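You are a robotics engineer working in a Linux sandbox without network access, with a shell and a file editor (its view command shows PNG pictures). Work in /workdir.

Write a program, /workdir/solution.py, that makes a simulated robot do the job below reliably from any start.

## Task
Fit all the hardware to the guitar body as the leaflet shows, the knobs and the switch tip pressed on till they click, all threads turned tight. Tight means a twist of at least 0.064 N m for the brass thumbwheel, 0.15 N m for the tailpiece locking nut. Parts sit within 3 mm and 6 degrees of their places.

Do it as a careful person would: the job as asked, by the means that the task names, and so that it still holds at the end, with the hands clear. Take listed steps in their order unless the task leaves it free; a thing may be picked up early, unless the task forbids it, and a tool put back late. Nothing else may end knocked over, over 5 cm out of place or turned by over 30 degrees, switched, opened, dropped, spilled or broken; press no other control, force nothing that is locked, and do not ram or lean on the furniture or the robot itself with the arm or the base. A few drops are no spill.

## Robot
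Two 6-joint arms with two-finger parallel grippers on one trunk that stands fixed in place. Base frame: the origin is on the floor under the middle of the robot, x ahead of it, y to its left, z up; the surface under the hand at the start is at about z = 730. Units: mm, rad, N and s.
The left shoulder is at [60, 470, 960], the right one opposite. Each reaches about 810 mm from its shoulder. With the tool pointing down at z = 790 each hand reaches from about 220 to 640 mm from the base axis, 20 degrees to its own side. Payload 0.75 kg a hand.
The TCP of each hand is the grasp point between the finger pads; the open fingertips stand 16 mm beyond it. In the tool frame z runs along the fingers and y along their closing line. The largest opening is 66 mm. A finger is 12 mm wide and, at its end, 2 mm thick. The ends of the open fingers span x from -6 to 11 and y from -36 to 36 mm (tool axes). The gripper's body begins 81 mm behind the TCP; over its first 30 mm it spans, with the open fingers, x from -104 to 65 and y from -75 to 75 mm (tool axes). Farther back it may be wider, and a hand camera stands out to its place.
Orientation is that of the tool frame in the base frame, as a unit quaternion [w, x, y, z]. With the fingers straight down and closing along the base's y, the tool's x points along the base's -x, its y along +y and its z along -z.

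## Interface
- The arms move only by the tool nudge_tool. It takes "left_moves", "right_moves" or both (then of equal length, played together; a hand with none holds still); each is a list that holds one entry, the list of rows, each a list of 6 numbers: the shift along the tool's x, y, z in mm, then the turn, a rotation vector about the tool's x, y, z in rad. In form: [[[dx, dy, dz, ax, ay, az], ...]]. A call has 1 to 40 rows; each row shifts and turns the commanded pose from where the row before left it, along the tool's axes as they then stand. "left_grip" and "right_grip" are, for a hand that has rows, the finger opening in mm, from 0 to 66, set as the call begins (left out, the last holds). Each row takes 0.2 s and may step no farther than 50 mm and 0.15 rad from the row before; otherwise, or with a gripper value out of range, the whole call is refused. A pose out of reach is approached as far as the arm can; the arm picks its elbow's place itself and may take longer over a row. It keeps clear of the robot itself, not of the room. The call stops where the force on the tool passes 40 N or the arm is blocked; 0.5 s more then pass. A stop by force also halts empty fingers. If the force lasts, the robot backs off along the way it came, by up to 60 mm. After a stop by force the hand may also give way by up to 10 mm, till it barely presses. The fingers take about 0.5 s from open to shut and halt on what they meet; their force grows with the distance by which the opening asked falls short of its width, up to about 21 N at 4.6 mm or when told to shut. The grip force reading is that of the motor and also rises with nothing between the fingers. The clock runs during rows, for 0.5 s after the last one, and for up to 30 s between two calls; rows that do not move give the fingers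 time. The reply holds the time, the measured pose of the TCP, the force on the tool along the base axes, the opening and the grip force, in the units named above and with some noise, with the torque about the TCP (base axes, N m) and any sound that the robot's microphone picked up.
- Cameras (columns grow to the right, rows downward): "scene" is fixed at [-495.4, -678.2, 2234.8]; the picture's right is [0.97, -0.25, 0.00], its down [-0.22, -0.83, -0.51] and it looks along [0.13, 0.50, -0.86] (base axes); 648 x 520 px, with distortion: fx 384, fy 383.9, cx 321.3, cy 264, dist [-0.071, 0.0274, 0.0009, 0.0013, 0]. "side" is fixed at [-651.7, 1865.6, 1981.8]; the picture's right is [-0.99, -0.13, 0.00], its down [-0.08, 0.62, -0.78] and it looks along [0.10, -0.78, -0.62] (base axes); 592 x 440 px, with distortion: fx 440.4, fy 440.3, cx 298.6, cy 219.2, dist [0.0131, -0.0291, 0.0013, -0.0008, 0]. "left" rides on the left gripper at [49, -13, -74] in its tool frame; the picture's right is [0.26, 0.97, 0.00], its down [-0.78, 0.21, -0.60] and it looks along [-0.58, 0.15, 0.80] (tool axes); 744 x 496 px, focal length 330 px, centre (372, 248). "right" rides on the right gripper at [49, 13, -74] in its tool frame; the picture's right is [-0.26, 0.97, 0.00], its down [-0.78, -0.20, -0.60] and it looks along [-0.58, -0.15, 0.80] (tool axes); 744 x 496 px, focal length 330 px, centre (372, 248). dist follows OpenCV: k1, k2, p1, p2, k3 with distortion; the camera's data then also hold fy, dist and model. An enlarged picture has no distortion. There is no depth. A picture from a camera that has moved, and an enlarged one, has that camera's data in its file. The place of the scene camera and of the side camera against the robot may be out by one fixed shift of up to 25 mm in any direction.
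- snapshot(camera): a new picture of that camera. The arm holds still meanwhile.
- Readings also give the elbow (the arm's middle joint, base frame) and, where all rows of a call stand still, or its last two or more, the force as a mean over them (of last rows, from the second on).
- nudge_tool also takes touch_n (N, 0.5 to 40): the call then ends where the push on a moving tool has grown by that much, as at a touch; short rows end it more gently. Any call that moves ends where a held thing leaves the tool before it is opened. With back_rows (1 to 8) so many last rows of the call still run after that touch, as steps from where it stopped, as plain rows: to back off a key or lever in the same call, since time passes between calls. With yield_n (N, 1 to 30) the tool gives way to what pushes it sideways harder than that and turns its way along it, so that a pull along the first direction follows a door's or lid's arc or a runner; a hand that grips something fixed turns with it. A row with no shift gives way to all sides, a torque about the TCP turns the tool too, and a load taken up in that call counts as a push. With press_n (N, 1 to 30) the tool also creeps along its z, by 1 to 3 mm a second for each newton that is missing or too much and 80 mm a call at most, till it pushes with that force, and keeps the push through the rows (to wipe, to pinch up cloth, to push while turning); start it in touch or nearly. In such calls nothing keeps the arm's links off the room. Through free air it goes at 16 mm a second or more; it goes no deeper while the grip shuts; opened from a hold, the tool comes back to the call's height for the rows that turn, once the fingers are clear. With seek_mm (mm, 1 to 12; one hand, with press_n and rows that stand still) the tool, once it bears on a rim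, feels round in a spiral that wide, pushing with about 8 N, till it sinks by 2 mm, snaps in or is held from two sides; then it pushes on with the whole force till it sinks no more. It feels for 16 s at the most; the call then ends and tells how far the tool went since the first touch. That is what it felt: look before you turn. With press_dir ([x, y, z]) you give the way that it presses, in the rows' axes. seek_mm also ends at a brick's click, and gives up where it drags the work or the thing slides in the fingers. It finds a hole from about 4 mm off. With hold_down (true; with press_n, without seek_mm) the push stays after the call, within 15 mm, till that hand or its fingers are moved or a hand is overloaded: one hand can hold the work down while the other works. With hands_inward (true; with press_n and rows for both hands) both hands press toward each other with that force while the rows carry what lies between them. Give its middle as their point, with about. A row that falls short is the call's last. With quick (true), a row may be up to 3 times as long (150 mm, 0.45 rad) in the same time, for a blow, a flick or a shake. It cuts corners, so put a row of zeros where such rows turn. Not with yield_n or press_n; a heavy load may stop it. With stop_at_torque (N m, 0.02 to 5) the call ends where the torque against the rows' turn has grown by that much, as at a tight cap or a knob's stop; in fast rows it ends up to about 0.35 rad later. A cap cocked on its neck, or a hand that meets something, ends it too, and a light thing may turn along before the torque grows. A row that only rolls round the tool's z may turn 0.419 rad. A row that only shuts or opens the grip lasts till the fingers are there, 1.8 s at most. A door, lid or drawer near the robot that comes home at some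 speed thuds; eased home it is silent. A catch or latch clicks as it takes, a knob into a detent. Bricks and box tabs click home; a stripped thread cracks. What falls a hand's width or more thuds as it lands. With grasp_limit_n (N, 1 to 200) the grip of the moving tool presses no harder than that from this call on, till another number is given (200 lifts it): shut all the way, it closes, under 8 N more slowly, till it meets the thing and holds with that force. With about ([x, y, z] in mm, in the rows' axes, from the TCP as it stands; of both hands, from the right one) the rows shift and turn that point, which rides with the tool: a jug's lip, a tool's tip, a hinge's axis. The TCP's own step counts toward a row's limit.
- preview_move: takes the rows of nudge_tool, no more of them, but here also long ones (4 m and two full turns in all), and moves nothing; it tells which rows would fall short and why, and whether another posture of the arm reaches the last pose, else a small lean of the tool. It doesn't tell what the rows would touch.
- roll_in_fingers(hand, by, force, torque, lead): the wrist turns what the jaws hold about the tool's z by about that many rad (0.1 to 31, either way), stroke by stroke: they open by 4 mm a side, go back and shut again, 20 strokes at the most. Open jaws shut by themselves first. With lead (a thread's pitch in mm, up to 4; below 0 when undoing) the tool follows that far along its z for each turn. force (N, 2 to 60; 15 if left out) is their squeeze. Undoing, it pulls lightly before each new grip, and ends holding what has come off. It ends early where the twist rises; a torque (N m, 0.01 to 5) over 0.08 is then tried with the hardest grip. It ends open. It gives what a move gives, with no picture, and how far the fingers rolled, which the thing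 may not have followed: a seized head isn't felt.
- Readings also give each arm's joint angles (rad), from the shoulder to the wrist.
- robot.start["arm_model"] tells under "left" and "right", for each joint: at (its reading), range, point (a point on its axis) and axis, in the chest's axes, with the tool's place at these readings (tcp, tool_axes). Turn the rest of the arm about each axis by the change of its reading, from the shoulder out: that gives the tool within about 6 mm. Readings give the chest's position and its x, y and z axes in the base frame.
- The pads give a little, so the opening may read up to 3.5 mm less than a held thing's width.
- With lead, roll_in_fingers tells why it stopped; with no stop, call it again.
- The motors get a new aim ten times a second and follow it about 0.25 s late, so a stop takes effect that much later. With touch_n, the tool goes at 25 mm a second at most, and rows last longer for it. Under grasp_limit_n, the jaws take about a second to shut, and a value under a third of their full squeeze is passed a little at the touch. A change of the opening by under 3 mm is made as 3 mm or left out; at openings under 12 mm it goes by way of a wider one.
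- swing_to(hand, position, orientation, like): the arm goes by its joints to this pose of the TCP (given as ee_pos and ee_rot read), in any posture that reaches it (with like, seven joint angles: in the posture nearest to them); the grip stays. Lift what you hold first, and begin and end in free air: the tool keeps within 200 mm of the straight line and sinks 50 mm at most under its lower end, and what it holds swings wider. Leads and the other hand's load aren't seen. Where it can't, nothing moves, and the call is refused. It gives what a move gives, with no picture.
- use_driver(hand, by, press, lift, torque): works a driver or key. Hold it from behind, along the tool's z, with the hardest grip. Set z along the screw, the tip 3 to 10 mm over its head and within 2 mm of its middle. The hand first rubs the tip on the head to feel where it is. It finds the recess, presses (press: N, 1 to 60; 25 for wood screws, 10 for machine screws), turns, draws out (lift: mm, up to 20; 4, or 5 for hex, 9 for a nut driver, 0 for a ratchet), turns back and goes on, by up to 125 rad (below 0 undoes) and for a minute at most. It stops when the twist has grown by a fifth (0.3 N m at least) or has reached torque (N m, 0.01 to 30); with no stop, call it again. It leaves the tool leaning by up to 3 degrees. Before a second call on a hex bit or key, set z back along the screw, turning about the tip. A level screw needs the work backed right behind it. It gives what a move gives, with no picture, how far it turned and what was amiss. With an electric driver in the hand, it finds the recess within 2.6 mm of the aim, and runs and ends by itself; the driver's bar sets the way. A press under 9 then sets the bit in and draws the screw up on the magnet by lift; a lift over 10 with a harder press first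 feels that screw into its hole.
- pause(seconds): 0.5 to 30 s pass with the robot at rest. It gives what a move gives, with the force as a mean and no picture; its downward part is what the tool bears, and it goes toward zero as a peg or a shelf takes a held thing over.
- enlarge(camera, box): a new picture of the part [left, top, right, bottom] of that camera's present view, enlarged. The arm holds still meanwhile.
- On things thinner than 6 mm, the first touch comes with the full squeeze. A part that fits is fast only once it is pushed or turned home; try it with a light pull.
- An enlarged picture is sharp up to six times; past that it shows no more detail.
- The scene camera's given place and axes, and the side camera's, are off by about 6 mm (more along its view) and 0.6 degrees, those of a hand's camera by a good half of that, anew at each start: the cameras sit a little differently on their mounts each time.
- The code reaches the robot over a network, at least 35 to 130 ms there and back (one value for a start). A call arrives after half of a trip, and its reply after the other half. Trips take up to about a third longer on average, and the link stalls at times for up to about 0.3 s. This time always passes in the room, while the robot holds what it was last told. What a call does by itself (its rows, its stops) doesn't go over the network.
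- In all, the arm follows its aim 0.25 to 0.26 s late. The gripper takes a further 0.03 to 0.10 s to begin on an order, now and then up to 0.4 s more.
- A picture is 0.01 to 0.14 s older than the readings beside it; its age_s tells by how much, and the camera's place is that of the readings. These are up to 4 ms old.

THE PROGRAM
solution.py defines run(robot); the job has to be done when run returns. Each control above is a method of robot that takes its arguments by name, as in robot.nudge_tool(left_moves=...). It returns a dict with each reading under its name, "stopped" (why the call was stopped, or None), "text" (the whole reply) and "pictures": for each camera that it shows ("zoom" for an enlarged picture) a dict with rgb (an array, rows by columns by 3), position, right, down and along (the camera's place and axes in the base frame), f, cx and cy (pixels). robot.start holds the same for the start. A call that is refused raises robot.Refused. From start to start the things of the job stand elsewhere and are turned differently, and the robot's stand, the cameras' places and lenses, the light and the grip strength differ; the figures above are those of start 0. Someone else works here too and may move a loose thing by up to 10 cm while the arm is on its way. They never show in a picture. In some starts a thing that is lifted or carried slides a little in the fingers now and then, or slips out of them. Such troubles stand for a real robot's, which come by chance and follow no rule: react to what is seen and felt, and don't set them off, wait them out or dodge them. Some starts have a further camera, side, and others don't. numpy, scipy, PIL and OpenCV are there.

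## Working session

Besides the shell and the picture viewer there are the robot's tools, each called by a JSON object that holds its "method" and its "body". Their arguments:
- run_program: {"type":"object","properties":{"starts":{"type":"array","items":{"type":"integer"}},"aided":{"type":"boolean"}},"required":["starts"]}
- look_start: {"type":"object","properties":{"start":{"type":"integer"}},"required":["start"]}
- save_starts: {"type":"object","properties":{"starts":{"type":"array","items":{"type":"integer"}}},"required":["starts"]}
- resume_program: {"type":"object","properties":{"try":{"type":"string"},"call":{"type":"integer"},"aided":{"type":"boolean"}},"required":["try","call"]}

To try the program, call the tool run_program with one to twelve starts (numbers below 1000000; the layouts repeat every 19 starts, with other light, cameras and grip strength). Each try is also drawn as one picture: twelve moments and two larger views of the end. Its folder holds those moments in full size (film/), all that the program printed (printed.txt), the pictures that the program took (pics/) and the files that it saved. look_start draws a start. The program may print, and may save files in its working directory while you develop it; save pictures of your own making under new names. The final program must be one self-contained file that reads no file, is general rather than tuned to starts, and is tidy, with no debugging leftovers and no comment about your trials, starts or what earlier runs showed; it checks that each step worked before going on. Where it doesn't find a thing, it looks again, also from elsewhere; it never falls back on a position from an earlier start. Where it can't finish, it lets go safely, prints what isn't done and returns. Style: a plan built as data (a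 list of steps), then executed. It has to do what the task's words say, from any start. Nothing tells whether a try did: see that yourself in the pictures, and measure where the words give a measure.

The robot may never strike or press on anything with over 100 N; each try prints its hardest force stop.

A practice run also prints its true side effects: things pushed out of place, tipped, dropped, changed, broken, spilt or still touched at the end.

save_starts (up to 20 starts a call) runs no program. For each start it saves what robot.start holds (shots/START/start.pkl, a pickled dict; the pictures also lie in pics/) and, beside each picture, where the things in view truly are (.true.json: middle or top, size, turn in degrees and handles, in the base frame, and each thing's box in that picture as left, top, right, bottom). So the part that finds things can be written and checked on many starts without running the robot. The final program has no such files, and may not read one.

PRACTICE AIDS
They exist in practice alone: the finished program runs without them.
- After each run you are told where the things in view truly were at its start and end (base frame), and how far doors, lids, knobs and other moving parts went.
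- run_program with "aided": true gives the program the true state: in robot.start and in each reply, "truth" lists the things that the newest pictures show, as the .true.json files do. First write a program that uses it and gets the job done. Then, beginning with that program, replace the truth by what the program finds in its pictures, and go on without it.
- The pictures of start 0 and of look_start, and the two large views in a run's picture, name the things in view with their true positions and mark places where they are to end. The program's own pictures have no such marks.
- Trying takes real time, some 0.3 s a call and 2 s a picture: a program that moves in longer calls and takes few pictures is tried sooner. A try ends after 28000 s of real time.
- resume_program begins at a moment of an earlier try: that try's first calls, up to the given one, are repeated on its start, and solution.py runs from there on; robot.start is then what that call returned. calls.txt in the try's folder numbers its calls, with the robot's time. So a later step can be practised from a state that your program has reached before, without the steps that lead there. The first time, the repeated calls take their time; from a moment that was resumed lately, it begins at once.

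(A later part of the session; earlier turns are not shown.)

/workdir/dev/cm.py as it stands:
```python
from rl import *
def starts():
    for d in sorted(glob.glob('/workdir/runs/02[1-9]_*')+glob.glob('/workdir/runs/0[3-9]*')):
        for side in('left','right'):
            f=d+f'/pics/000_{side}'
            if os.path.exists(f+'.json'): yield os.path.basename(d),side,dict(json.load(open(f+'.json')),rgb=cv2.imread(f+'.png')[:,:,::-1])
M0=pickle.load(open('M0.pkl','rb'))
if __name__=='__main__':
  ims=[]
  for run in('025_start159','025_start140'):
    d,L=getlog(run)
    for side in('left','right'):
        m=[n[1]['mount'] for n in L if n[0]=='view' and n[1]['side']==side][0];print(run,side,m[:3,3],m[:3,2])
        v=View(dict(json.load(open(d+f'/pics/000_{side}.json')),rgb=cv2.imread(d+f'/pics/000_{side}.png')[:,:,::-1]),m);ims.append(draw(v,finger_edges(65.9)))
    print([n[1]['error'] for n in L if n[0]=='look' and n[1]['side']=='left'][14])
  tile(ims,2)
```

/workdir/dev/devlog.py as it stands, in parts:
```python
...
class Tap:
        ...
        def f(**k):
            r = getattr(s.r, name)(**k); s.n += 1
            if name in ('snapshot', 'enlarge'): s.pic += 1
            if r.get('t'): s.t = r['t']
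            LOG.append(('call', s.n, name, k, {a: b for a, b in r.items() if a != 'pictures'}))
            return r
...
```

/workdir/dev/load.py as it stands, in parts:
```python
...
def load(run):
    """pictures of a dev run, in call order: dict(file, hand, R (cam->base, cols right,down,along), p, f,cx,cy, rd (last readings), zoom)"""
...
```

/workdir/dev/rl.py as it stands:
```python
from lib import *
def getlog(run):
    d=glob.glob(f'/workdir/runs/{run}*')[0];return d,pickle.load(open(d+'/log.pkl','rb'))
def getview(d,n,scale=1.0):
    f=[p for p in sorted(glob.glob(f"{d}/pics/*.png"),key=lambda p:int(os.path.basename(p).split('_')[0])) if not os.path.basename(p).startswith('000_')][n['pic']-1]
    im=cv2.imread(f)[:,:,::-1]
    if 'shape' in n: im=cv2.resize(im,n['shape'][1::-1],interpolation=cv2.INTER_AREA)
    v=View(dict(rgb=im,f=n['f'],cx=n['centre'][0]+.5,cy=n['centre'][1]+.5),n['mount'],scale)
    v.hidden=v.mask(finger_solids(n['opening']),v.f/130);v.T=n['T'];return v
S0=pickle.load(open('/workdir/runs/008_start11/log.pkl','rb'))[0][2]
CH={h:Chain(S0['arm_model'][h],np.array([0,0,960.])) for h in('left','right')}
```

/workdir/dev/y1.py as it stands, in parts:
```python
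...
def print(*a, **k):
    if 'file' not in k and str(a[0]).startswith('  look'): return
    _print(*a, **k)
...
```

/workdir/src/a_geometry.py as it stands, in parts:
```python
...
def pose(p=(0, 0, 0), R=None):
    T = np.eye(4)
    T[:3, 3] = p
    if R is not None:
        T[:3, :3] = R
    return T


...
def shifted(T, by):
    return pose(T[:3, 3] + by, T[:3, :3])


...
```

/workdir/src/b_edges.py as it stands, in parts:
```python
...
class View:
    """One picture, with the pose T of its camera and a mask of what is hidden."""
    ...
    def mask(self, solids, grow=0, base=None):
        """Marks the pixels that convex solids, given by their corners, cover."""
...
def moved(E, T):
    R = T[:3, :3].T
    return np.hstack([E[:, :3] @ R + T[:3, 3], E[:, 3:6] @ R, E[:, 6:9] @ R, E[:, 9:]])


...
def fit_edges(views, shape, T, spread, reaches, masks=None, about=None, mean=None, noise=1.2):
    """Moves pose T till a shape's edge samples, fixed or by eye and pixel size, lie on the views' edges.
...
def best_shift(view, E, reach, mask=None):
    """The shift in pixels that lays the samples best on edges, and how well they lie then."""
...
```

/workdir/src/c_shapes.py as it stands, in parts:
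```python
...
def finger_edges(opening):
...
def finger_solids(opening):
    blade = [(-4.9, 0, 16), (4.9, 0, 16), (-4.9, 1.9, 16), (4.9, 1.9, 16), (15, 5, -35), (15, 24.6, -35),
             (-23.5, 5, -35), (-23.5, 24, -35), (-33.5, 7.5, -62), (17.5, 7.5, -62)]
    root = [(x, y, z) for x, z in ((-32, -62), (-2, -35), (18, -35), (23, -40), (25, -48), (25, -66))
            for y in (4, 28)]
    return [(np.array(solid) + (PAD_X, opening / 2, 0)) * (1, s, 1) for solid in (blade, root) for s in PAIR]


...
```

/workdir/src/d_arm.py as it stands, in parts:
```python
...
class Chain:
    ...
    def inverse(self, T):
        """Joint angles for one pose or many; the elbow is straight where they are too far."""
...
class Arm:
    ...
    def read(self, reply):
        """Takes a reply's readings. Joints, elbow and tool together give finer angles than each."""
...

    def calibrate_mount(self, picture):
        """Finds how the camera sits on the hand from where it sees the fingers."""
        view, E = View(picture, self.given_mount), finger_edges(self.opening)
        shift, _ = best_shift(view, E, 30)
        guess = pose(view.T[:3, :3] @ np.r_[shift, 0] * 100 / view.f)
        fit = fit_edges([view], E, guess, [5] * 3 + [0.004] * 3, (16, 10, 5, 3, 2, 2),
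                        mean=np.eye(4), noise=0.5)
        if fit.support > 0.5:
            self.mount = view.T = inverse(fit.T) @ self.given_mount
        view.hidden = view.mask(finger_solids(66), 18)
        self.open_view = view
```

View /workdir/pics/m.png

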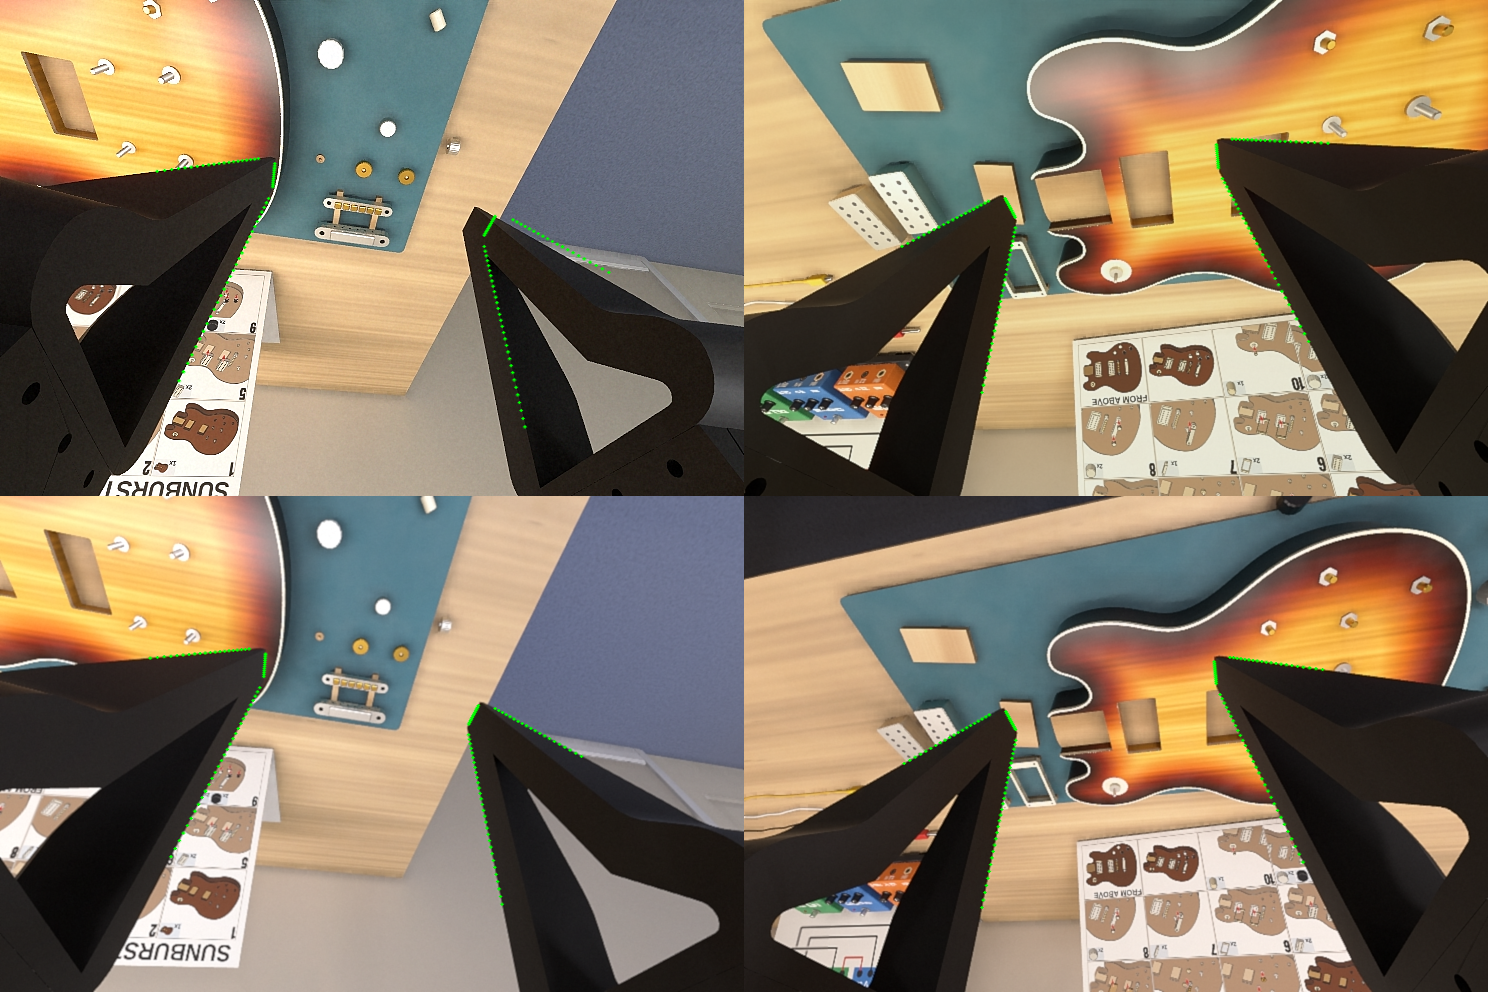

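```bash
cd /workdir; python3 - <<'E'
p='src/d_arm.py';s=open(p).read()
a=s.index("    def calibrate_mount")
s=s[:a]+'''    def calibrate_mount(self, picture):
        """Finds how the camera sits on the hand from where it sees the open fingers. Tells how well it fits."""
        view, E, fits = View(picture, self.given_mount), finger_edges(self.opening), []
        for nearer in (0, -4, 4, -8, 8, -12, 12):
            guess = pose(view.T[:3, 2] * nearer)
            shift, _ = best_shift(view, moved(E, guess), 36)
            guess = shifted(guess, view.T[:3, :3] @ np.r_[shift, 0] * 100 / view.f)
            fits.append(fit_edges([view], E, guess, [5] * 3 + [0.004] * 3, (10, 5, 3, 2, 2), mean=np.eye(4), noise=0.5))
        fit = max(fits, key=lambda f: f.support)
        self.mount = view.T = inverse(fit.T) @ self.given_mount
        view.hidden = view.mask(finger_solids(66), 18)
        self.open_view = view
        return fit.support


'''
open(p,'w').write(s)
E
cd dev; export PYTHONPATH=$PYTHONPATH:.; python3 - <<'E'
from cm import *
print(M0 if 0 else '',end='');R=[]
G={}
import itertools
for side in('left','right'):
    st=pickle.load(open('/workdir/shots/0/start.pkl','rb'))
for run,side,pic in starts():
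    a=Arm.__new__(Arm);a.opening=65.9
    a.given_mount=pose((49,-13 if side=='left' else 13,-74),[n[1]['mount'] for n in getlog(run)[1] if n[0]=='view' and n[1]['side']=='left'][0][:3,:3]) if side=='left' else None
    if side=='right':
        m=[n[1]['mount'] for n in getlog(run)[1] if n[0]=='view' and n[1]['side']=='right']
        if not m: continue
        a.given_mount=pose((49,13,-74),m[0][:3,:3])
    s=a.calibrate_mount(pic);R.append((round(float(s),2),run[-3:],side[0],(a.mount-a.given_mount)[:3,3].round(1).tolist()))
print(len(R),sorted(R)[:8],[r for r in R if r[1]=='159'],np.std([r[3] for r in R],0),np.abs([r[3] for r in R]).max(0))
E
cut -c1-170 ../runs/025_start117/detail.txt | grep -v "look\|SEARCH\|reach" | sed -n 1,62p
```

```text
54 [(0.83, 't28', 'r', [1.2, 1.3, -3.9]), (0.86, 't36', 'r', [0.7, 0.7, -3.8]), (0.88, 't19', 'r', [-0.8, -1.9, 0.0]), (0.89, 't25', 'r', [-5.7, 2.8, 1.4]), (0.9, 'rt3', 'r', [-5.9, -1.9, 1.1]), (0.9, 't27', 'r', [-5.8, 0.6, 8.4]), (0.9, 't55', 'l', [-0.4, -0.3, -5.5]), (0.91, '159', 'l', [3.7, -1.8, -7.3])] [(0.91, '159', 'l', [3.7, -1.8, -7.3]), (0.97, '159', 'r', [-2.9, 0.8, -2.4])] [3.02 1.99 3.47] [8.4 4.2 8.4]
[2 4s] STEP thumbwheel at (-37, 48)
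[30 85s]   identify [-167.8, -17.6, 8.9] -> white knob [-164.7, -21.1, 12.5] [1.0, -0.0, -0.02] 0.13 [None, None]
[36 100s]   identify [-164.7, -21.1, 12.5] -> white knob [-170.4, -16.3, 11.0] [0.89, 0.27, 0.38] 0.04 [None, 0.02]
[57 166s]  PICK thumbwheel [32.9, 288.1, 9.8] left tilt -15 cost 2.3
[61 173s]   seen thumbwheel [31.7, 288.4, 10.0] [0.03, -0.04, 1.0] merit 0.88 p 30
[67 181s]   hold [-0.4, 3.1, -1.0] [0.5, 2.0, 0.1] sup 0.73 w 18.6 p 31
[67 181s]  INSERT tilt -13
[72 187s]   hold [-0.3, -0.2, -0.7] [-0.0, -12.8, -0.0] sup 0.54 w 18.6 p 33
[73 188s]    bring [-37.0, 48.0, 65.5] miss [-1.5, -0.5, -0.5] z 65.0 F [11.0, -11.0, -4.0] 
[74 190s]    bring [-37.0, 48.0, 59.3] miss [0.7, -0.2, 0.6] z 59.9 F [2.0, -1.0, 3.0] 
[75 191s]    bring [-37.0, 48.0, 58.5] miss [0.3, -0.8, 1.2] z 59.7 F [-2.0, 2.0, 3.0] 
[76 191s]   hold [0.2, -0.0, -0.6] [0.0, -0.4, 0.0] sup 0.61 w 18.6 p 34
[77 193s]    bring [-37.0, 48.0, 56.3] miss [0.7, -0.6, 1.9] z 58.3 F [2.0, -2.0, 4.0] 
[78 195s]    bring [-37.0, 48.0, 52.3] miss [1.1, -0.8, 4.8] z 57.1 F [-5.0, 6.0, 7.0] 
[79 196s]    press 3 [-36.4, 47.4, 56.4] F [0.0, -1.0, 6.0] 
[82 201s]  STROKE left tilt 20 deg 125
[91 228s]    stroke  k 24 turns 0.33 z 56.2 pad [-5.1, -2.6, 56.3] M [0.09, -0.11, 0.15] F [-20.0, 14.0, 2.0] w 18.4 []
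[97 249s]    stroke  k 24 turns 0.67 z 55.9 pad [-5.5, -3.5, 57.1] M [0.11, 0.22, 0.04] F [-8.0, 6.0, 4.0] w 18.4 []
[102 268s]    stroke  k 24 turns 1.00 z 55.6 pad [-5.8, -4.4, 57.2] M [0.04, -0.03, 0.19] F [-17.0, 12.0, 4.0] w 18.4 []
[108 284s]    stroke  k 24 turns 1.33 z 55.4 pad [-5.7, -3.0, 57.1] M [0.1, -0.08, 0.25] F [-14.0, 10.0, 5.0] w 18.4 []
[114 302s]    stroke  k 24 turns 1.67 z 55.1 pad [-5.5, -4.2, 57.3] M [-0.03, -0.12, 0.17] F [-20.0, 14.0, 3.0] w 18.4 []
[119 320s]    stroke  k 24 turns 2.00 z 54.9 pad [-5.7, -4.2, 56.0] M [-0.02, -0.15, 0.17] F [-18.0, 14.0, 3.0] w 18.4 []
[125 341s]    stroke  k 24 turns 2.33 z 54.6 pad [-6.0, -4.4, 57.7] M [-0.06, -0.1, 0.25] F [-18.0, 13.0, 3.0] w 18.4 []
[131 362s]    stroke  k 24 turns 2.67 z 54.3 pad [-6.1, -2.1, 55.0] M [0.03, -0.16, 0.18] F [-20.0, 14.0, 3.0] w 18.4 []
[140 381s]    stroke  k 24 turns 3.00 z 54.1 pad [-5.7, -3.3, 57.0] M [0.01, -0.09, 0.19] F [-20.0, 15.0, 4.0] w 18.4 []
[148 404s]    stroke  k 24 turns 3.33 z 53.8 pad [-6.1, -2.2, 53.6] M [0.0, -0.2, 0.18] F [-20.0, 16.0, 2.0] w 18.4 []
[154 425s]    stroke  k 24 turns 3.67 z 53.6 pad [-6.3, -2.6, 56.5] M [-0.07, -0.05, 0.21] F [-19.0, 16.0, 4.0] w 18.4 []
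[162 448s]    stroke  k 24 turns 4.00 z 53.3 pad [-6.7, -3.5, 55.7] M [0.08, -0.15, 0.18] F [-20.0, 14.0, 5.0] w 18.4 []
[169 468s]    stroke  k 24 turns 4.33 z 53.0 pad [-5.9, -3.8, 54.7] M [-0.02, -0.14, 0.18] F [-21.0, 14.0, 4.0] w 18.4 []
[177 490s]    stroke  k 24 turns 4.67 z 52.8 pad [-6.1, -2.1, 52.4] M [0.04, -0.07, 0.2] F [-18.0, 12.0, 2.0] w 18.4 []
[182 509s]    stroke  k 24 turns 5.00 z 52.5 pad [-6.5, -3.2, 54.4] M [0.06, -0.03, 0.17] F [-21.0, 14.0, 4.0] w 18.4 []
[191 529s] RECOVER the left arm was stopped: stopped in row 18 (left hand): the held thing left the tool; the commanded pose is now the measured one
[193 532s] STEP thumbwheel at (-37, 48)
[193 532s]  STROKE left tilt 20 deg 135
[203 556s] RECOVER the left arm was stopped: stopped in row 19 (left hand): the held thing left the tool; the commanded pose is now the measured one
[205 559s] STEP thumbwheel at (-37, 48)
[205 559s]  STROKE left tilt 20 deg 135
[215 582s] RECOVER the left arm was stopped: stopped in row 18 (left hand): the held thing left the tool; the commanded pose is now the measured one
[217 584s] STEP thumbwheel at (-37, 48)
[217 584s]  STROKE left tilt 20 deg 135
[227 608s] RECOVER the left arm was stopped: stopped in row 18 (left hand): the held thing left the tool; the commanded pose is now the measured one
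[229 611s] STEP thumbwheel at (-37, 48)
[229 611s]  STROKE left tilt 20 deg 135
[239 628s]    stroke STOP k 3 turns 0.04 z 43.5 pad [2.8, -2.8, 51.2] M [0.15, -0.1, 0.12] F [-10.0, 12.0, 1.0] w 18.8 []
[244 633s]   measure [-0.2, 0.0, 1.2] [0.2, -1.5, 0.2] sup 0.66 True p 44
[244 633s] STEP thumbwheel at (37, 48)
[244 633s]  PICK thumbwheel [32.6, 340.1, 10.1] left tilt -22 cost 2.7
[249 645s]   seen thumbwheel [33.1, 340.3, 10.9] [-0.0, -0.05, 1.0] merit 0.84 p 46
[258 655s]   hold [1.1, 3.0, 0.2] [0.4, 0.6, 0.2] sup 0.91 w 19.0 p 47
[258 655s]  INSERT tilt -24
[263 661s]   hold [-0.2, 0.0, 0.1] [0.1, 0.3, 0.0] sup 0.86 w 18.8 p 49
[264 663s]    bring [37.0, 48.0, 65.5] miss [0.5, 1.6, -2.9] z 62.6 F [13.0, -11.0, -4.0] 
[265 664s]    bring [37.0, 48.0, 59.3] miss [-0.1, 0.7, -5.2] z 54.1 F [-10.0, 7.0, 2.0] 
[266 666s]    bring [37.0, 48.0, 58.5] miss [-0.5, 0.4, -4.4] z 54.1 F [20.0, -16.0, -6.0] 
[267 666s]   hold [0.1, -0.0, -0.2] [0.1, -0.1, 0.0] sup 0.85 w 18.8 p 50
[268 667s]    bring [37.0, 48.0, 50.4] miss [0.1, 0.5, -0.9] z 49.5 F [7.0, -6.0, 9.0] 
[269 669s]    bring [37.0, 48.0, 46.4] miss [0.3, 0.3, 3.2] z 49.5 F [-18.0, 15.0, 10.0] 
[270 670s]    press 3 [37.1, 48.5, 49.7] F [-9.0, 7.0, 10.0] 
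[273 674s]  STROKE left tilt 35 deg 80
[282 695s]    stroke  k 15 turns 0.21 z 49.6 pad [-4.4, -5.2, 52.3] M [0.01, -0.05, 0.18] F [-23.0, 13.0, 6.0] w 18.6 []
[289 711s]    stroke  k 15 turns 0.42 z 49.4 pad [-4.4, -5.6, 51.8] M [0.25, 0.33, 0.05] F [-5.0, 2.0, 8.0] w 18.4 []
[297 727s]    stroke  k 15 turns 0.63 z 49.2 pad [-4.5, -4.7, 50.5] M [0.07, -0.11, 0.23] F [-25.0, 15.0, 7.0] w 18.6 []
```

```bash
cd /workdir; wc -l src/* dev/y1.py; cat dev/build.sh; ls runs | tail
```

```text
  105 src/a_geometry.py
  195 src/b_edges.py
  179 src/c_shapes.py
  294 src/d_arm.py
   93 src/e_bench.py
   73 src/f_sight.py
  123 src/g_travel.py
  239 src/h_find.py
  171 src/i_grasp.py
  148 src/j_handle.py
  296 src/k_job.py
   66 dev/y1.py
 1982 total
#!/bin/bash
# build.sh [dev scripts]: concatenates src (+ dev logging + scripts) into solution.py
cd /workdir
if [ -n "$1" ]; then (cat src/*.py dev/devlog.py; cd dev; cat "$@") > solution.py; else cat src/*.py > solution.py; fi
python3 -m py_compile solution.py && wc -l solution.py
024_start44
024_start45
024_start48
024_start52
024_start55
024_start56
025_start117
025_start140
025_start159
025_start174
```

```bash
cd /workdir; cat src/a_* src/d_*
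```

```text
from collections import Counter
from contextlib import suppress
from dataclasses import dataclass
from itertools import product

import cv2
import numpy as np
from scipy.interpolate import CubicSpline
from scipy.spatial.transform import Rotation


class Trouble(Exception):
    """A step didn't work out."""


# ----------------------------------------------------------------------------
# Geometry. A pose is a 4 x 4 matrix; lengths are in mm, angles in rad.
# ----------------------------------------------------------------------------
EX, EY, EZ = np.eye(3)
DEG = np.pi / 180


def unit(v):
    v = np.asarray(v, float)
    return v / np.maximum(np.linalg.norm(v, axis=-1, keepdims=True), 1e-12)


def norm(v):
    return float(np.linalg.norm(v))


def cross(a, b):
    a, b = np.asarray(a), np.asarray(b)
    return np.stack([a[..., 1] * b[..., 2] - a[..., 2] * b[..., 1],
                     a[..., 2] * b[..., 0] - a[..., 0] * b[..., 2],
                     a[..., 0] * b[..., 1] - a[..., 1] * b[..., 0]], axis=-1)


def rot(vector):
    return cv2.Rodrigues(np.array(vector, float))[0]


def rotvec(R):
    skew = 0.5 * np.array([R[2, 1] - R[1, 2], R[0, 2] - R[2, 0], R[1, 0] - R[0, 1]])
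    sine, cosine = norm(skew), 0.5 * (np.trace(R) - 1)
    if cosine < -0.9:
        return Rotation.from_matrix(R).as_rotvec()
    return skew * (np.arctan2(sine, cosine) / sine if sine > 1e-9 else 1.0)


def pose(p=(0, 0, 0), R=None):
    T = np.eye(4)
    T[:3, 3] = p
    if R is not None:
        T[:3, :3] = R
    return T


def inverse(T):
    return pose(-T[:3, :3].T @ T[:3, 3], T[:3, :3].T)


def apply(T, points):
    return np.asarray(points, float) @ T[:3, :3].T + T[:3, 3]


def shifted(T, by):
    return pose(T[:3, 3] + by, T[:3, :3])


def turned(T, vector, about):
    R = rot(vector)
    return pose(about + R @ (T[:3, 3] - about), R @ T[:3, :3])


def gap(A, B):
    """The shift and the turn that lead from pose A to pose B."""
    return np.r_[B[:3, 3] - A[:3, 3], rotvec(B[:3, :3] @ A[:3, :3].T)]


def blend(A, B, share):
    step = gap(A, B) * share
    return pose(A[:3, 3] + step[:3], rot(step[3:]) @ A[:3, :3])


def turn_onto(a, b):
    """The least turn that lays direction a onto direction b."""
    axis = cross(a, b)
    if norm(axis) < 1e-9 and a @ b < 0:
        return np.pi * unit(cross(a, EX if abs(a[0]) < 0.9 else EY))
    return unit(axis) * np.arctan2(norm(axis), a @ b)


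def angle(a, b):
    return float(np.arccos(np.clip(unit(a) @ unit(b), -1, 1)))


def wrap(a, period=2 * np.pi):
    return (a + period / 2) % period - period / 2


def heading(a):
    return np.stack([np.cos(a), np.sin(a), np.zeros_like(a)], axis=-1)


# ----------------------------------------------------------------------------
# One arm: its kinematics, what its readings are off by, and how its soft joints are led.
# ----------------------------------------------------------------------------
JOINTS = [0, 1, 3, 4, 5, 6]
DOWN = np.diag([-1.0, 1.0, -1.0])
LEAST_BEND = 0.36                                           # of the elbow; straighter is out of reach
FRICTION = np.array([5.3, 5, 5, 1.5, 1.2, 4.3]) * 1e-3      # how far an aim must lead an unloaded joint
LEAST_STEP = np.array([1.5, 1.5, 1.5, 0, 0, 1.5]) * 1e-3
DROOP = np.array([0, 40, 29, 150, 45, 0]) * 1e-6            # for each mm of the hand's lever
STIFFNESS = np.array([43, 265, 227, 10.4, 37, 10.4]) * 1e3  # N mm / rad
LOCAL_ERROR = np.array([0.9, 0.9, 0.7, 0.004, 0.004, 0.004])


def about_axis(k, a):
    """Rotation matrices about the k-th axis."""
    a = np.asarray(a, float)
    R = np.zeros(a.shape + (3, 3))
    i, j = (k + 1) % 3, (k + 2) % 3
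    R[..., k, k] = 1
    R[..., i, i] = R[..., j, j] = np.cos(a)
    R[..., j, i] = np.sin(a)
    R[..., i, j] = -np.sin(a)
    return R


def pointing(azimuth, tilt):
    """Tool axes for fingers that lean from straight down toward an azimuth, closing level."""
    return about_axis(2, azimuth) @ about_axis(1, -np.asarray(tilt, float)) @ DOWN


def frame_of(picture):
    axes = np.array([picture["right"], picture["down"], picture["along"]]).T
    return pose(picture["position"], Rotation.from_matrix(axes).as_matrix())


class Chain:
    """Waist, shoulder, elbow and a ball wrist, with all angles counted right-handed."""

    def __init__(self, model, chest):
        point = np.array(model["point"])[JOINTS] + chest
        mirror = np.sign(model["axis"][0][2])
        self.sign = np.array([mirror, 1, 1, mirror, 1, mirror])
        self.start = np.array(model["at"])[JOINTS] * self.sign
        self.limits = np.sort(np.array(model["range"])[JOINTS] * self.sign[:, None], axis=1)
        self.shoulder = point[1]
        upper = (point[2] - point[1]) @ about_axis(2, self.start[0])
        self.upper, self.crook = norm(upper), np.arctan2(upper[0], upper[2]) - self.start[1]
        self.fore, self.hand = norm(point[4] - point[2]), norm(np.array(model["tcp"]) + chest - point[4])

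    def links(self, q):
        """The tool's pose, and each joint's axis and a point on it."""
        waist = about_axis(2, q[0])
        fore = waist @ about_axis(1, q[1] + q[2])
        rolled = fore @ about_axis(2, q[3])
        R = rolled @ about_axis(1, q[4]) @ about_axis(2, q[5])
        elbow = self.shoulder + self.upper * (waist @ about_axis(1, q[1] + self.crook))[:, 2]
        wrist = elbow + self.fore * fore[:, 2]
        axes = np.array([EZ, waist[:, 1], waist[:, 1], fore[:, 2], rolled[:, 1], R[:, 2]])
        points = np.array([self.shoulder, self.shoulder, elbow, wrist, wrist, wrist])
        return pose(wrist + self.hand * R[:, 2], R), axes, points

    def forward(self, q):
        return self.links(q)[0]

    def jacobian(self, q, point=(0, 0, 0)):
        """How a point, given in the tool's frame, shifts and turns with each joint."""
        T, axes, points = self.links(q)
        return np.hstack([cross(axes, apply(T, point) - points), axes]).T

    def inverse(self, T):
        """Joint angles for one pose or many; the elbow is straight where they are too far."""
        R = T[..., :3, :3]
        wrist = T[..., :3, 3] - self.hand * R[..., 2] - self.shoulder
        a, b = self.upper, self.fore
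        bend = np.arccos(np.clip(((wrist ** 2).sum(-1) - a * a - b * b) / (2 * a * b), -1, 1))
        waist = np.arctan2(wrist[..., 1], wrist[..., 0])
        lean = (np.arctan2(np.hypot(wrist[..., 0], wrist[..., 1]), wrist[..., 2])
                - np.arctan2(b * np.sin(bend), a + b * np.cos(bend)))
        M = np.swapaxes(about_axis(2, waist) @ about_axis(1, lean + bend), -1, -2) @ R
        return np.stack([waist, lean - self.crook, bend + self.crook, np.arctan2(M[..., 1, 2], M[..., 0, 2]),
                         np.arccos(np.clip(M[..., 2, 2], -1, 1)), np.arctan2(M[..., 2, 1], -M[..., 2, 0])], -1)

    def room(self, q):
        """How far, in rad, joint angles are from the nearest limit or stretched posture."""
        inside = np.minimum(q - self.limits[:, 0], self.limits[:, 1] - q).min(-1) - 0.05
        return np.minimum.reduce([inside, q[..., 2] - self.crook - LEAST_BEND, q[..., 4] - 0.3,
                                  1.5 - abs(q[..., 3])])


class Arm:
    def __init__(self, robot, side):
        self.robot, self.side = robot, side
        self.chain = Chain(robot.start["arm_model"][side], np.array(robot.start["chest position"]).round(-1))
        self.q = self.chain.start.copy()                # as read
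        self.aim = self.q.copy()                        # as commanded
        self.slack = np.zeros((2, 6))                   # learnt: more lead, going back and forth
        self.opening = robot.start[side + "_gripper_width"]
        self.force, self.torque, self.heard = np.zeros(3), np.zeros(3), ""
        self.held, self.awake, self.clicks = None, False, 0
        self.mount = inverse(self.chain.forward(self.q)) @ frame_of(robot.start["pictures"][side])
        self.given_mount = self.mount
        # The error of the readings: joint offsets, the base's place in the work frame, an
        # offset of the tool, and a remainder that holds only near where it was seen.
        self.error = np.zeros(21)
        self.error[6:9] = -450, 0, -739
        self.cov = np.diag(np.r_[0.06, 0.015, 0.015, [0.05] * 3, 100, 100, 12,
                                 [0.8] * 3, [0.004] * 3, LOCAL_ERROR] ** 2)
        self.seen_at = self.q

    # -- Where the tool truly is

    def tool_at(self, q, error=None):
        e = self.error if error is None else error
        T = self.chain.forward(q + e[:6]) @ pose(e[9:12], rot(e[12:15]))
        return pose(T[:3, 3] + e[6:9] + e[15:18], rot(e[18:]) @ T[:3, :3])

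    @property
    def tool(self):
        return self.tool_at(self.q)

    def joints_for(self, T):
        e, T = self.error, np.array(T)
        T[..., :3, 3] -= e[6:9] + e[15:18]
        T[..., :3, :3] = rot(-e[18:]) @ T[..., :3, :3]
        return self.chain.inverse(T @ inverse(pose(e[9:12], rot(e[12:15])))) - e[:6]

    def room(self, T):
        return self.chain.room(self.joints_for(T))

    def doubt(self):
        """Ages the remainder. Gives how the tool's pose hangs on the error, and its covariance."""
        keep = np.r_[np.ones(15), np.full(6, 0.97 * np.exp(-norm(self.q - self.seen_at) / 0.8))]
        self.error, self.seen_at = self.error * keep, self.q
        self.cov = self.cov * np.outer(keep, keep) + np.diag((1 - keep ** 2) * np.r_[np.zeros(15), LOCAL_ERROR ** 2])
        T = self.tool
        H = np.array([gap(T, self.tool_at(self.q, self.error + 1e-5 * e)) for e in np.eye(21)]).T / 1e-5
        return H, H @ self.cov @ H.T

    def correct(self, H, prior, T, posterior):
        """Takes in that the tool was seen at pose T."""
        gain = self.cov @ H.T @ np.linalg.inv(prior)
        for _ in range(3):
            self.error = self.error + gain @ gap(self.tool, T)
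        self.cov = self.cov - gain @ (prior - posterior) @ gain.T

    # -- Calls to the robot

    def read(self, reply):
        """Takes a reply's readings. Joints, elbow and tool together give finer angles than each."""
        value = {k[len(self.side) + 1:]: np.array(v) for k, v in reply.items() if k.startswith(self.side + "_")}
        q = value["joint angles"][JOINTS] * self.chain.sign
        T, axes, points = self.chain.links(q)
        measured = pose(value["ee_pos"], Rotation.from_quat(np.roll(value["ee_rot"], -1)).as_matrix())
        elbow = cross(axes, points[2] - points).T * (np.arange(6) < 2)
        noise = np.r_[[4e-4] * 6, [0.08] * 3, [8e-4] * 3, [0.08] * 3]
        A = np.vstack([np.eye(6), self.chain.jacobian(q), elbow]) / noise[:, None]
        b = np.r_[np.zeros(6), gap(T, measured), value["elbow"] - points[2]] / noise
        self.q = q + np.linalg.lstsq(A, b, rcond=None)[0]
        self.opening = float(value["gripper_width"])
        self.force = value.get("mean force", value["contact_force"])
        self.torque = value["wrist_torque"]
        self.heard = reply["text"]
        self.clicks += any(sound in reply["text"].partition("heard")[2] for sound in ("snap", "click"))
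        return reply

    def rows_for(self, aims):
        rows, T = [], self.chain.forward(self.aim)
        for aim in aims:
            goal = self.chain.forward(aim)
            step = gap(T, goal)
            rolls = norm(step[:3]) < 1e-6 and norm(cross(step[3:], T[:3, 2])) < 1e-6
            count = int(max(norm(step[:3]) / 49, norm(step[3:]) / (0.41 if rolls else 0.148))) + 1
            for left in range(count, 0, -1):
                after = blend(T, goal, 1 / left)
                local = inverse(T) @ after
                rows.append(np.r_[local[:3, 3], rotvec(local[:3, :3])].tolist())
                T = after
        return rows

    def send(self, aims, grip=None, **options):
        """Plays these aims as rows. Tells whether the call ended at the torque asked for."""
        rows = self.rows_for(aims)
        if grip is not None:
            options[self.side + "_grip"] = float(np.clip(grip, 0, 66))
        for first in range(0, len(rows), 40):
            reply = self.read(self.robot.nudge_tool(**{self.side + "_moves": [rows[first:first + 40]]}, **options))
            if reply["stopped"]:
                self.stand()
                if "stop_at_torque" in options and "torque" in reply["stopped"]:
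                    return True
                raise Trouble(f"the {self.side} arm was stopped: {reply['stopped']}")
        self.aim = np.array(aims[-1])
        return False

    def swing(self, q):
        """Goes to these joint angles by an absolute command, so that the aim is known."""
        T = self.chain.forward(q)
        like = np.insert(q * self.chain.sign, 2, 0.0)
        self.read(self.robot.swing_to(hand=self.side, position=T[:3, 3].tolist(), like=like.tolist(),
                                      orientation=np.roll(Rotation.from_matrix(T[:3, :3]).as_quat(), 1).tolist()))
        self.aim = np.array(q)

    def holding(self, q, way=0):
        """The aim that brings joints to these angles the given way, or holds them there at ease."""
        droop = DROOP * self.chain.jacobian(q, (0, 0, -130))[2]
        lead = FRICTION + 0.38 * abs(droop) + np.diff(self.slack, axis=0)[0] / 2
        return q + droop + self.slack.mean(0) + way * lead

    def stand(self):
        """Takes up again after a stop, which leaves the aim unknown."""
        self.aim = self.holding(self.q)
        with suppress(self.robot.Refused):
            self.swing(self.aim)

    def ease(self, grip=None):
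        """Stops pushing."""
        self.send([self.holding(self.q)], grip)

    def grip(self, opening, force=200):
        self.send([self.aim], grip=opening, grasp_limit_n=force)

    # -- Moves

    def follow(self, path, grip=None, learn=0.2, **options):
        """Leads the joints through these angles, each by what its friction takes."""
        aims, last, way = [], self.q, np.zeros(6)
        for q in path:
            moves = abs(q - last) > np.where(np.sign(q - last) == way, 0, LEAST_STEP)
            way, last = np.where(moves, np.sign(q - last), way), np.where(moves, q, last)
            aims.append(self.holding(last, way))
        if self.send(aims + aims[-1:], grip, **options):
            return True
        self.slack += learn * np.clip(last - self.q, -0.01, 0.01) * np.array([way < 0, way > 0])

    def line(self, T, step=12.0, about=(0, 0, 0)):
        """Joint angles along a straight way from here to pose T, easing out at its end."""
        pivot = pose(about)
        start, goal = self.tool @ pivot, T @ pivot
        way = gap(start, goal)
        count = int(np.ceil(1.5 * max(norm(way[:3]) / step, norm(way[3:]) / 0.13, 0.1)))
        shares = np.arange(1, count + 1) / count
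        shares = 1.5 * shares - 0.5 * shares ** 3
        path = self.joints_for([blend(start, goal, s) @ inverse(pivot) for s in shares])
        if self.chain.room(path).min() < -0.2 or abs(np.diff(np.vstack([self.q, path]), axis=0)).max() > 1.0:
            raise Trouble(f"the {self.side} arm can't reach there")
        # The wrist makes up for waist and elbow moves that are too small to be made well.
        idle = (abs(path - self.q).max(0) < 0.004) & np.array([1, 0, 1, 0, 0, 0], bool)
        J = self.chain.jacobian(self.q, about)[[0, 1, 2, 5]]
        path[:, ~idle] += (path - self.q)[:, idle] @ (np.linalg.pinv(J[:, ~idle]) @ J[:, idle]).T
        path[:, idle] = self.q[idle]
        return path

    def move(self, T, step=12.0, about=(0, 0, 0), **how):
        self.follow(self.line(T, step, about), **how)

    def roll(self, by, step=0.4, **options):
        """Turns the last joint alone."""
        count = int(abs(by) / step) + 1
        return self.send([self.aim + np.eye(6)[5] * by * k / count for k in range(1, count + 1)], **options)

    def press(self, force, about, steps=3):
        """Pushes down through a point of the tool with about this force."""
        bend = -force * self.chain.jacobian(self.q + self.error[:6], about)[2] / STIFFNESS
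        aim = self.holding(self.q, np.tanh(bend / 0.002)) + bend
        self.send([self.aim + (aim - self.aim) * k / steps for k in range(1, steps + 1)] + [aim])

    # -- Pictures

    def view(self, box=None, f=None):
        """A picture of the hand's camera, posed in the work frame, with the fingers masked."""
        if box is None:
            picture = self.robot.snapshot(camera=self.side)["pictures"][self.side]
        else:
            picture = self.robot.enlarge(camera=self.side, box=box)["pictures"]["zoom"]
        view = View(picture, self.mount, min(f / picture["f"], 1.0) if f else 1.0)
        view.hidden = view.mask(finger_solids(self.opening), view.f / 130)
        view.T = self.tool @ self.mount
        return view

    def calibrate_mount(self, picture):
        """Finds how the camera sits on the hand from where it sees the open fingers. Tells how well it fits."""
        view, E, fits = View(picture, self.given_mount), finger_edges(self.opening), []
        for nearer in (0, -4, 4, -8, 8, -12, 12):
            guess = pose(view.T[:3, 2] * nearer)
            shift, _ = best_shift(view, moved(E, guess), 36)
            guess = shifted(guess, view.T[:3, :3] @ np.r_[shift, 0] * 100 / view.f)
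            fits.append(fit_edges([view], E, guess, [5] * 3 + [0.004] * 3, (10, 5, 3, 2, 2), mean=np.eye(4), noise=0.5))
        fit = max(fits, key=lambda f: f.support)
        self.mount = view.T = inverse(fit.T) @ self.given_mount
        view.hidden = view.mask(finger_solids(66), 18)
        self.open_view = view
        return fit.support
```

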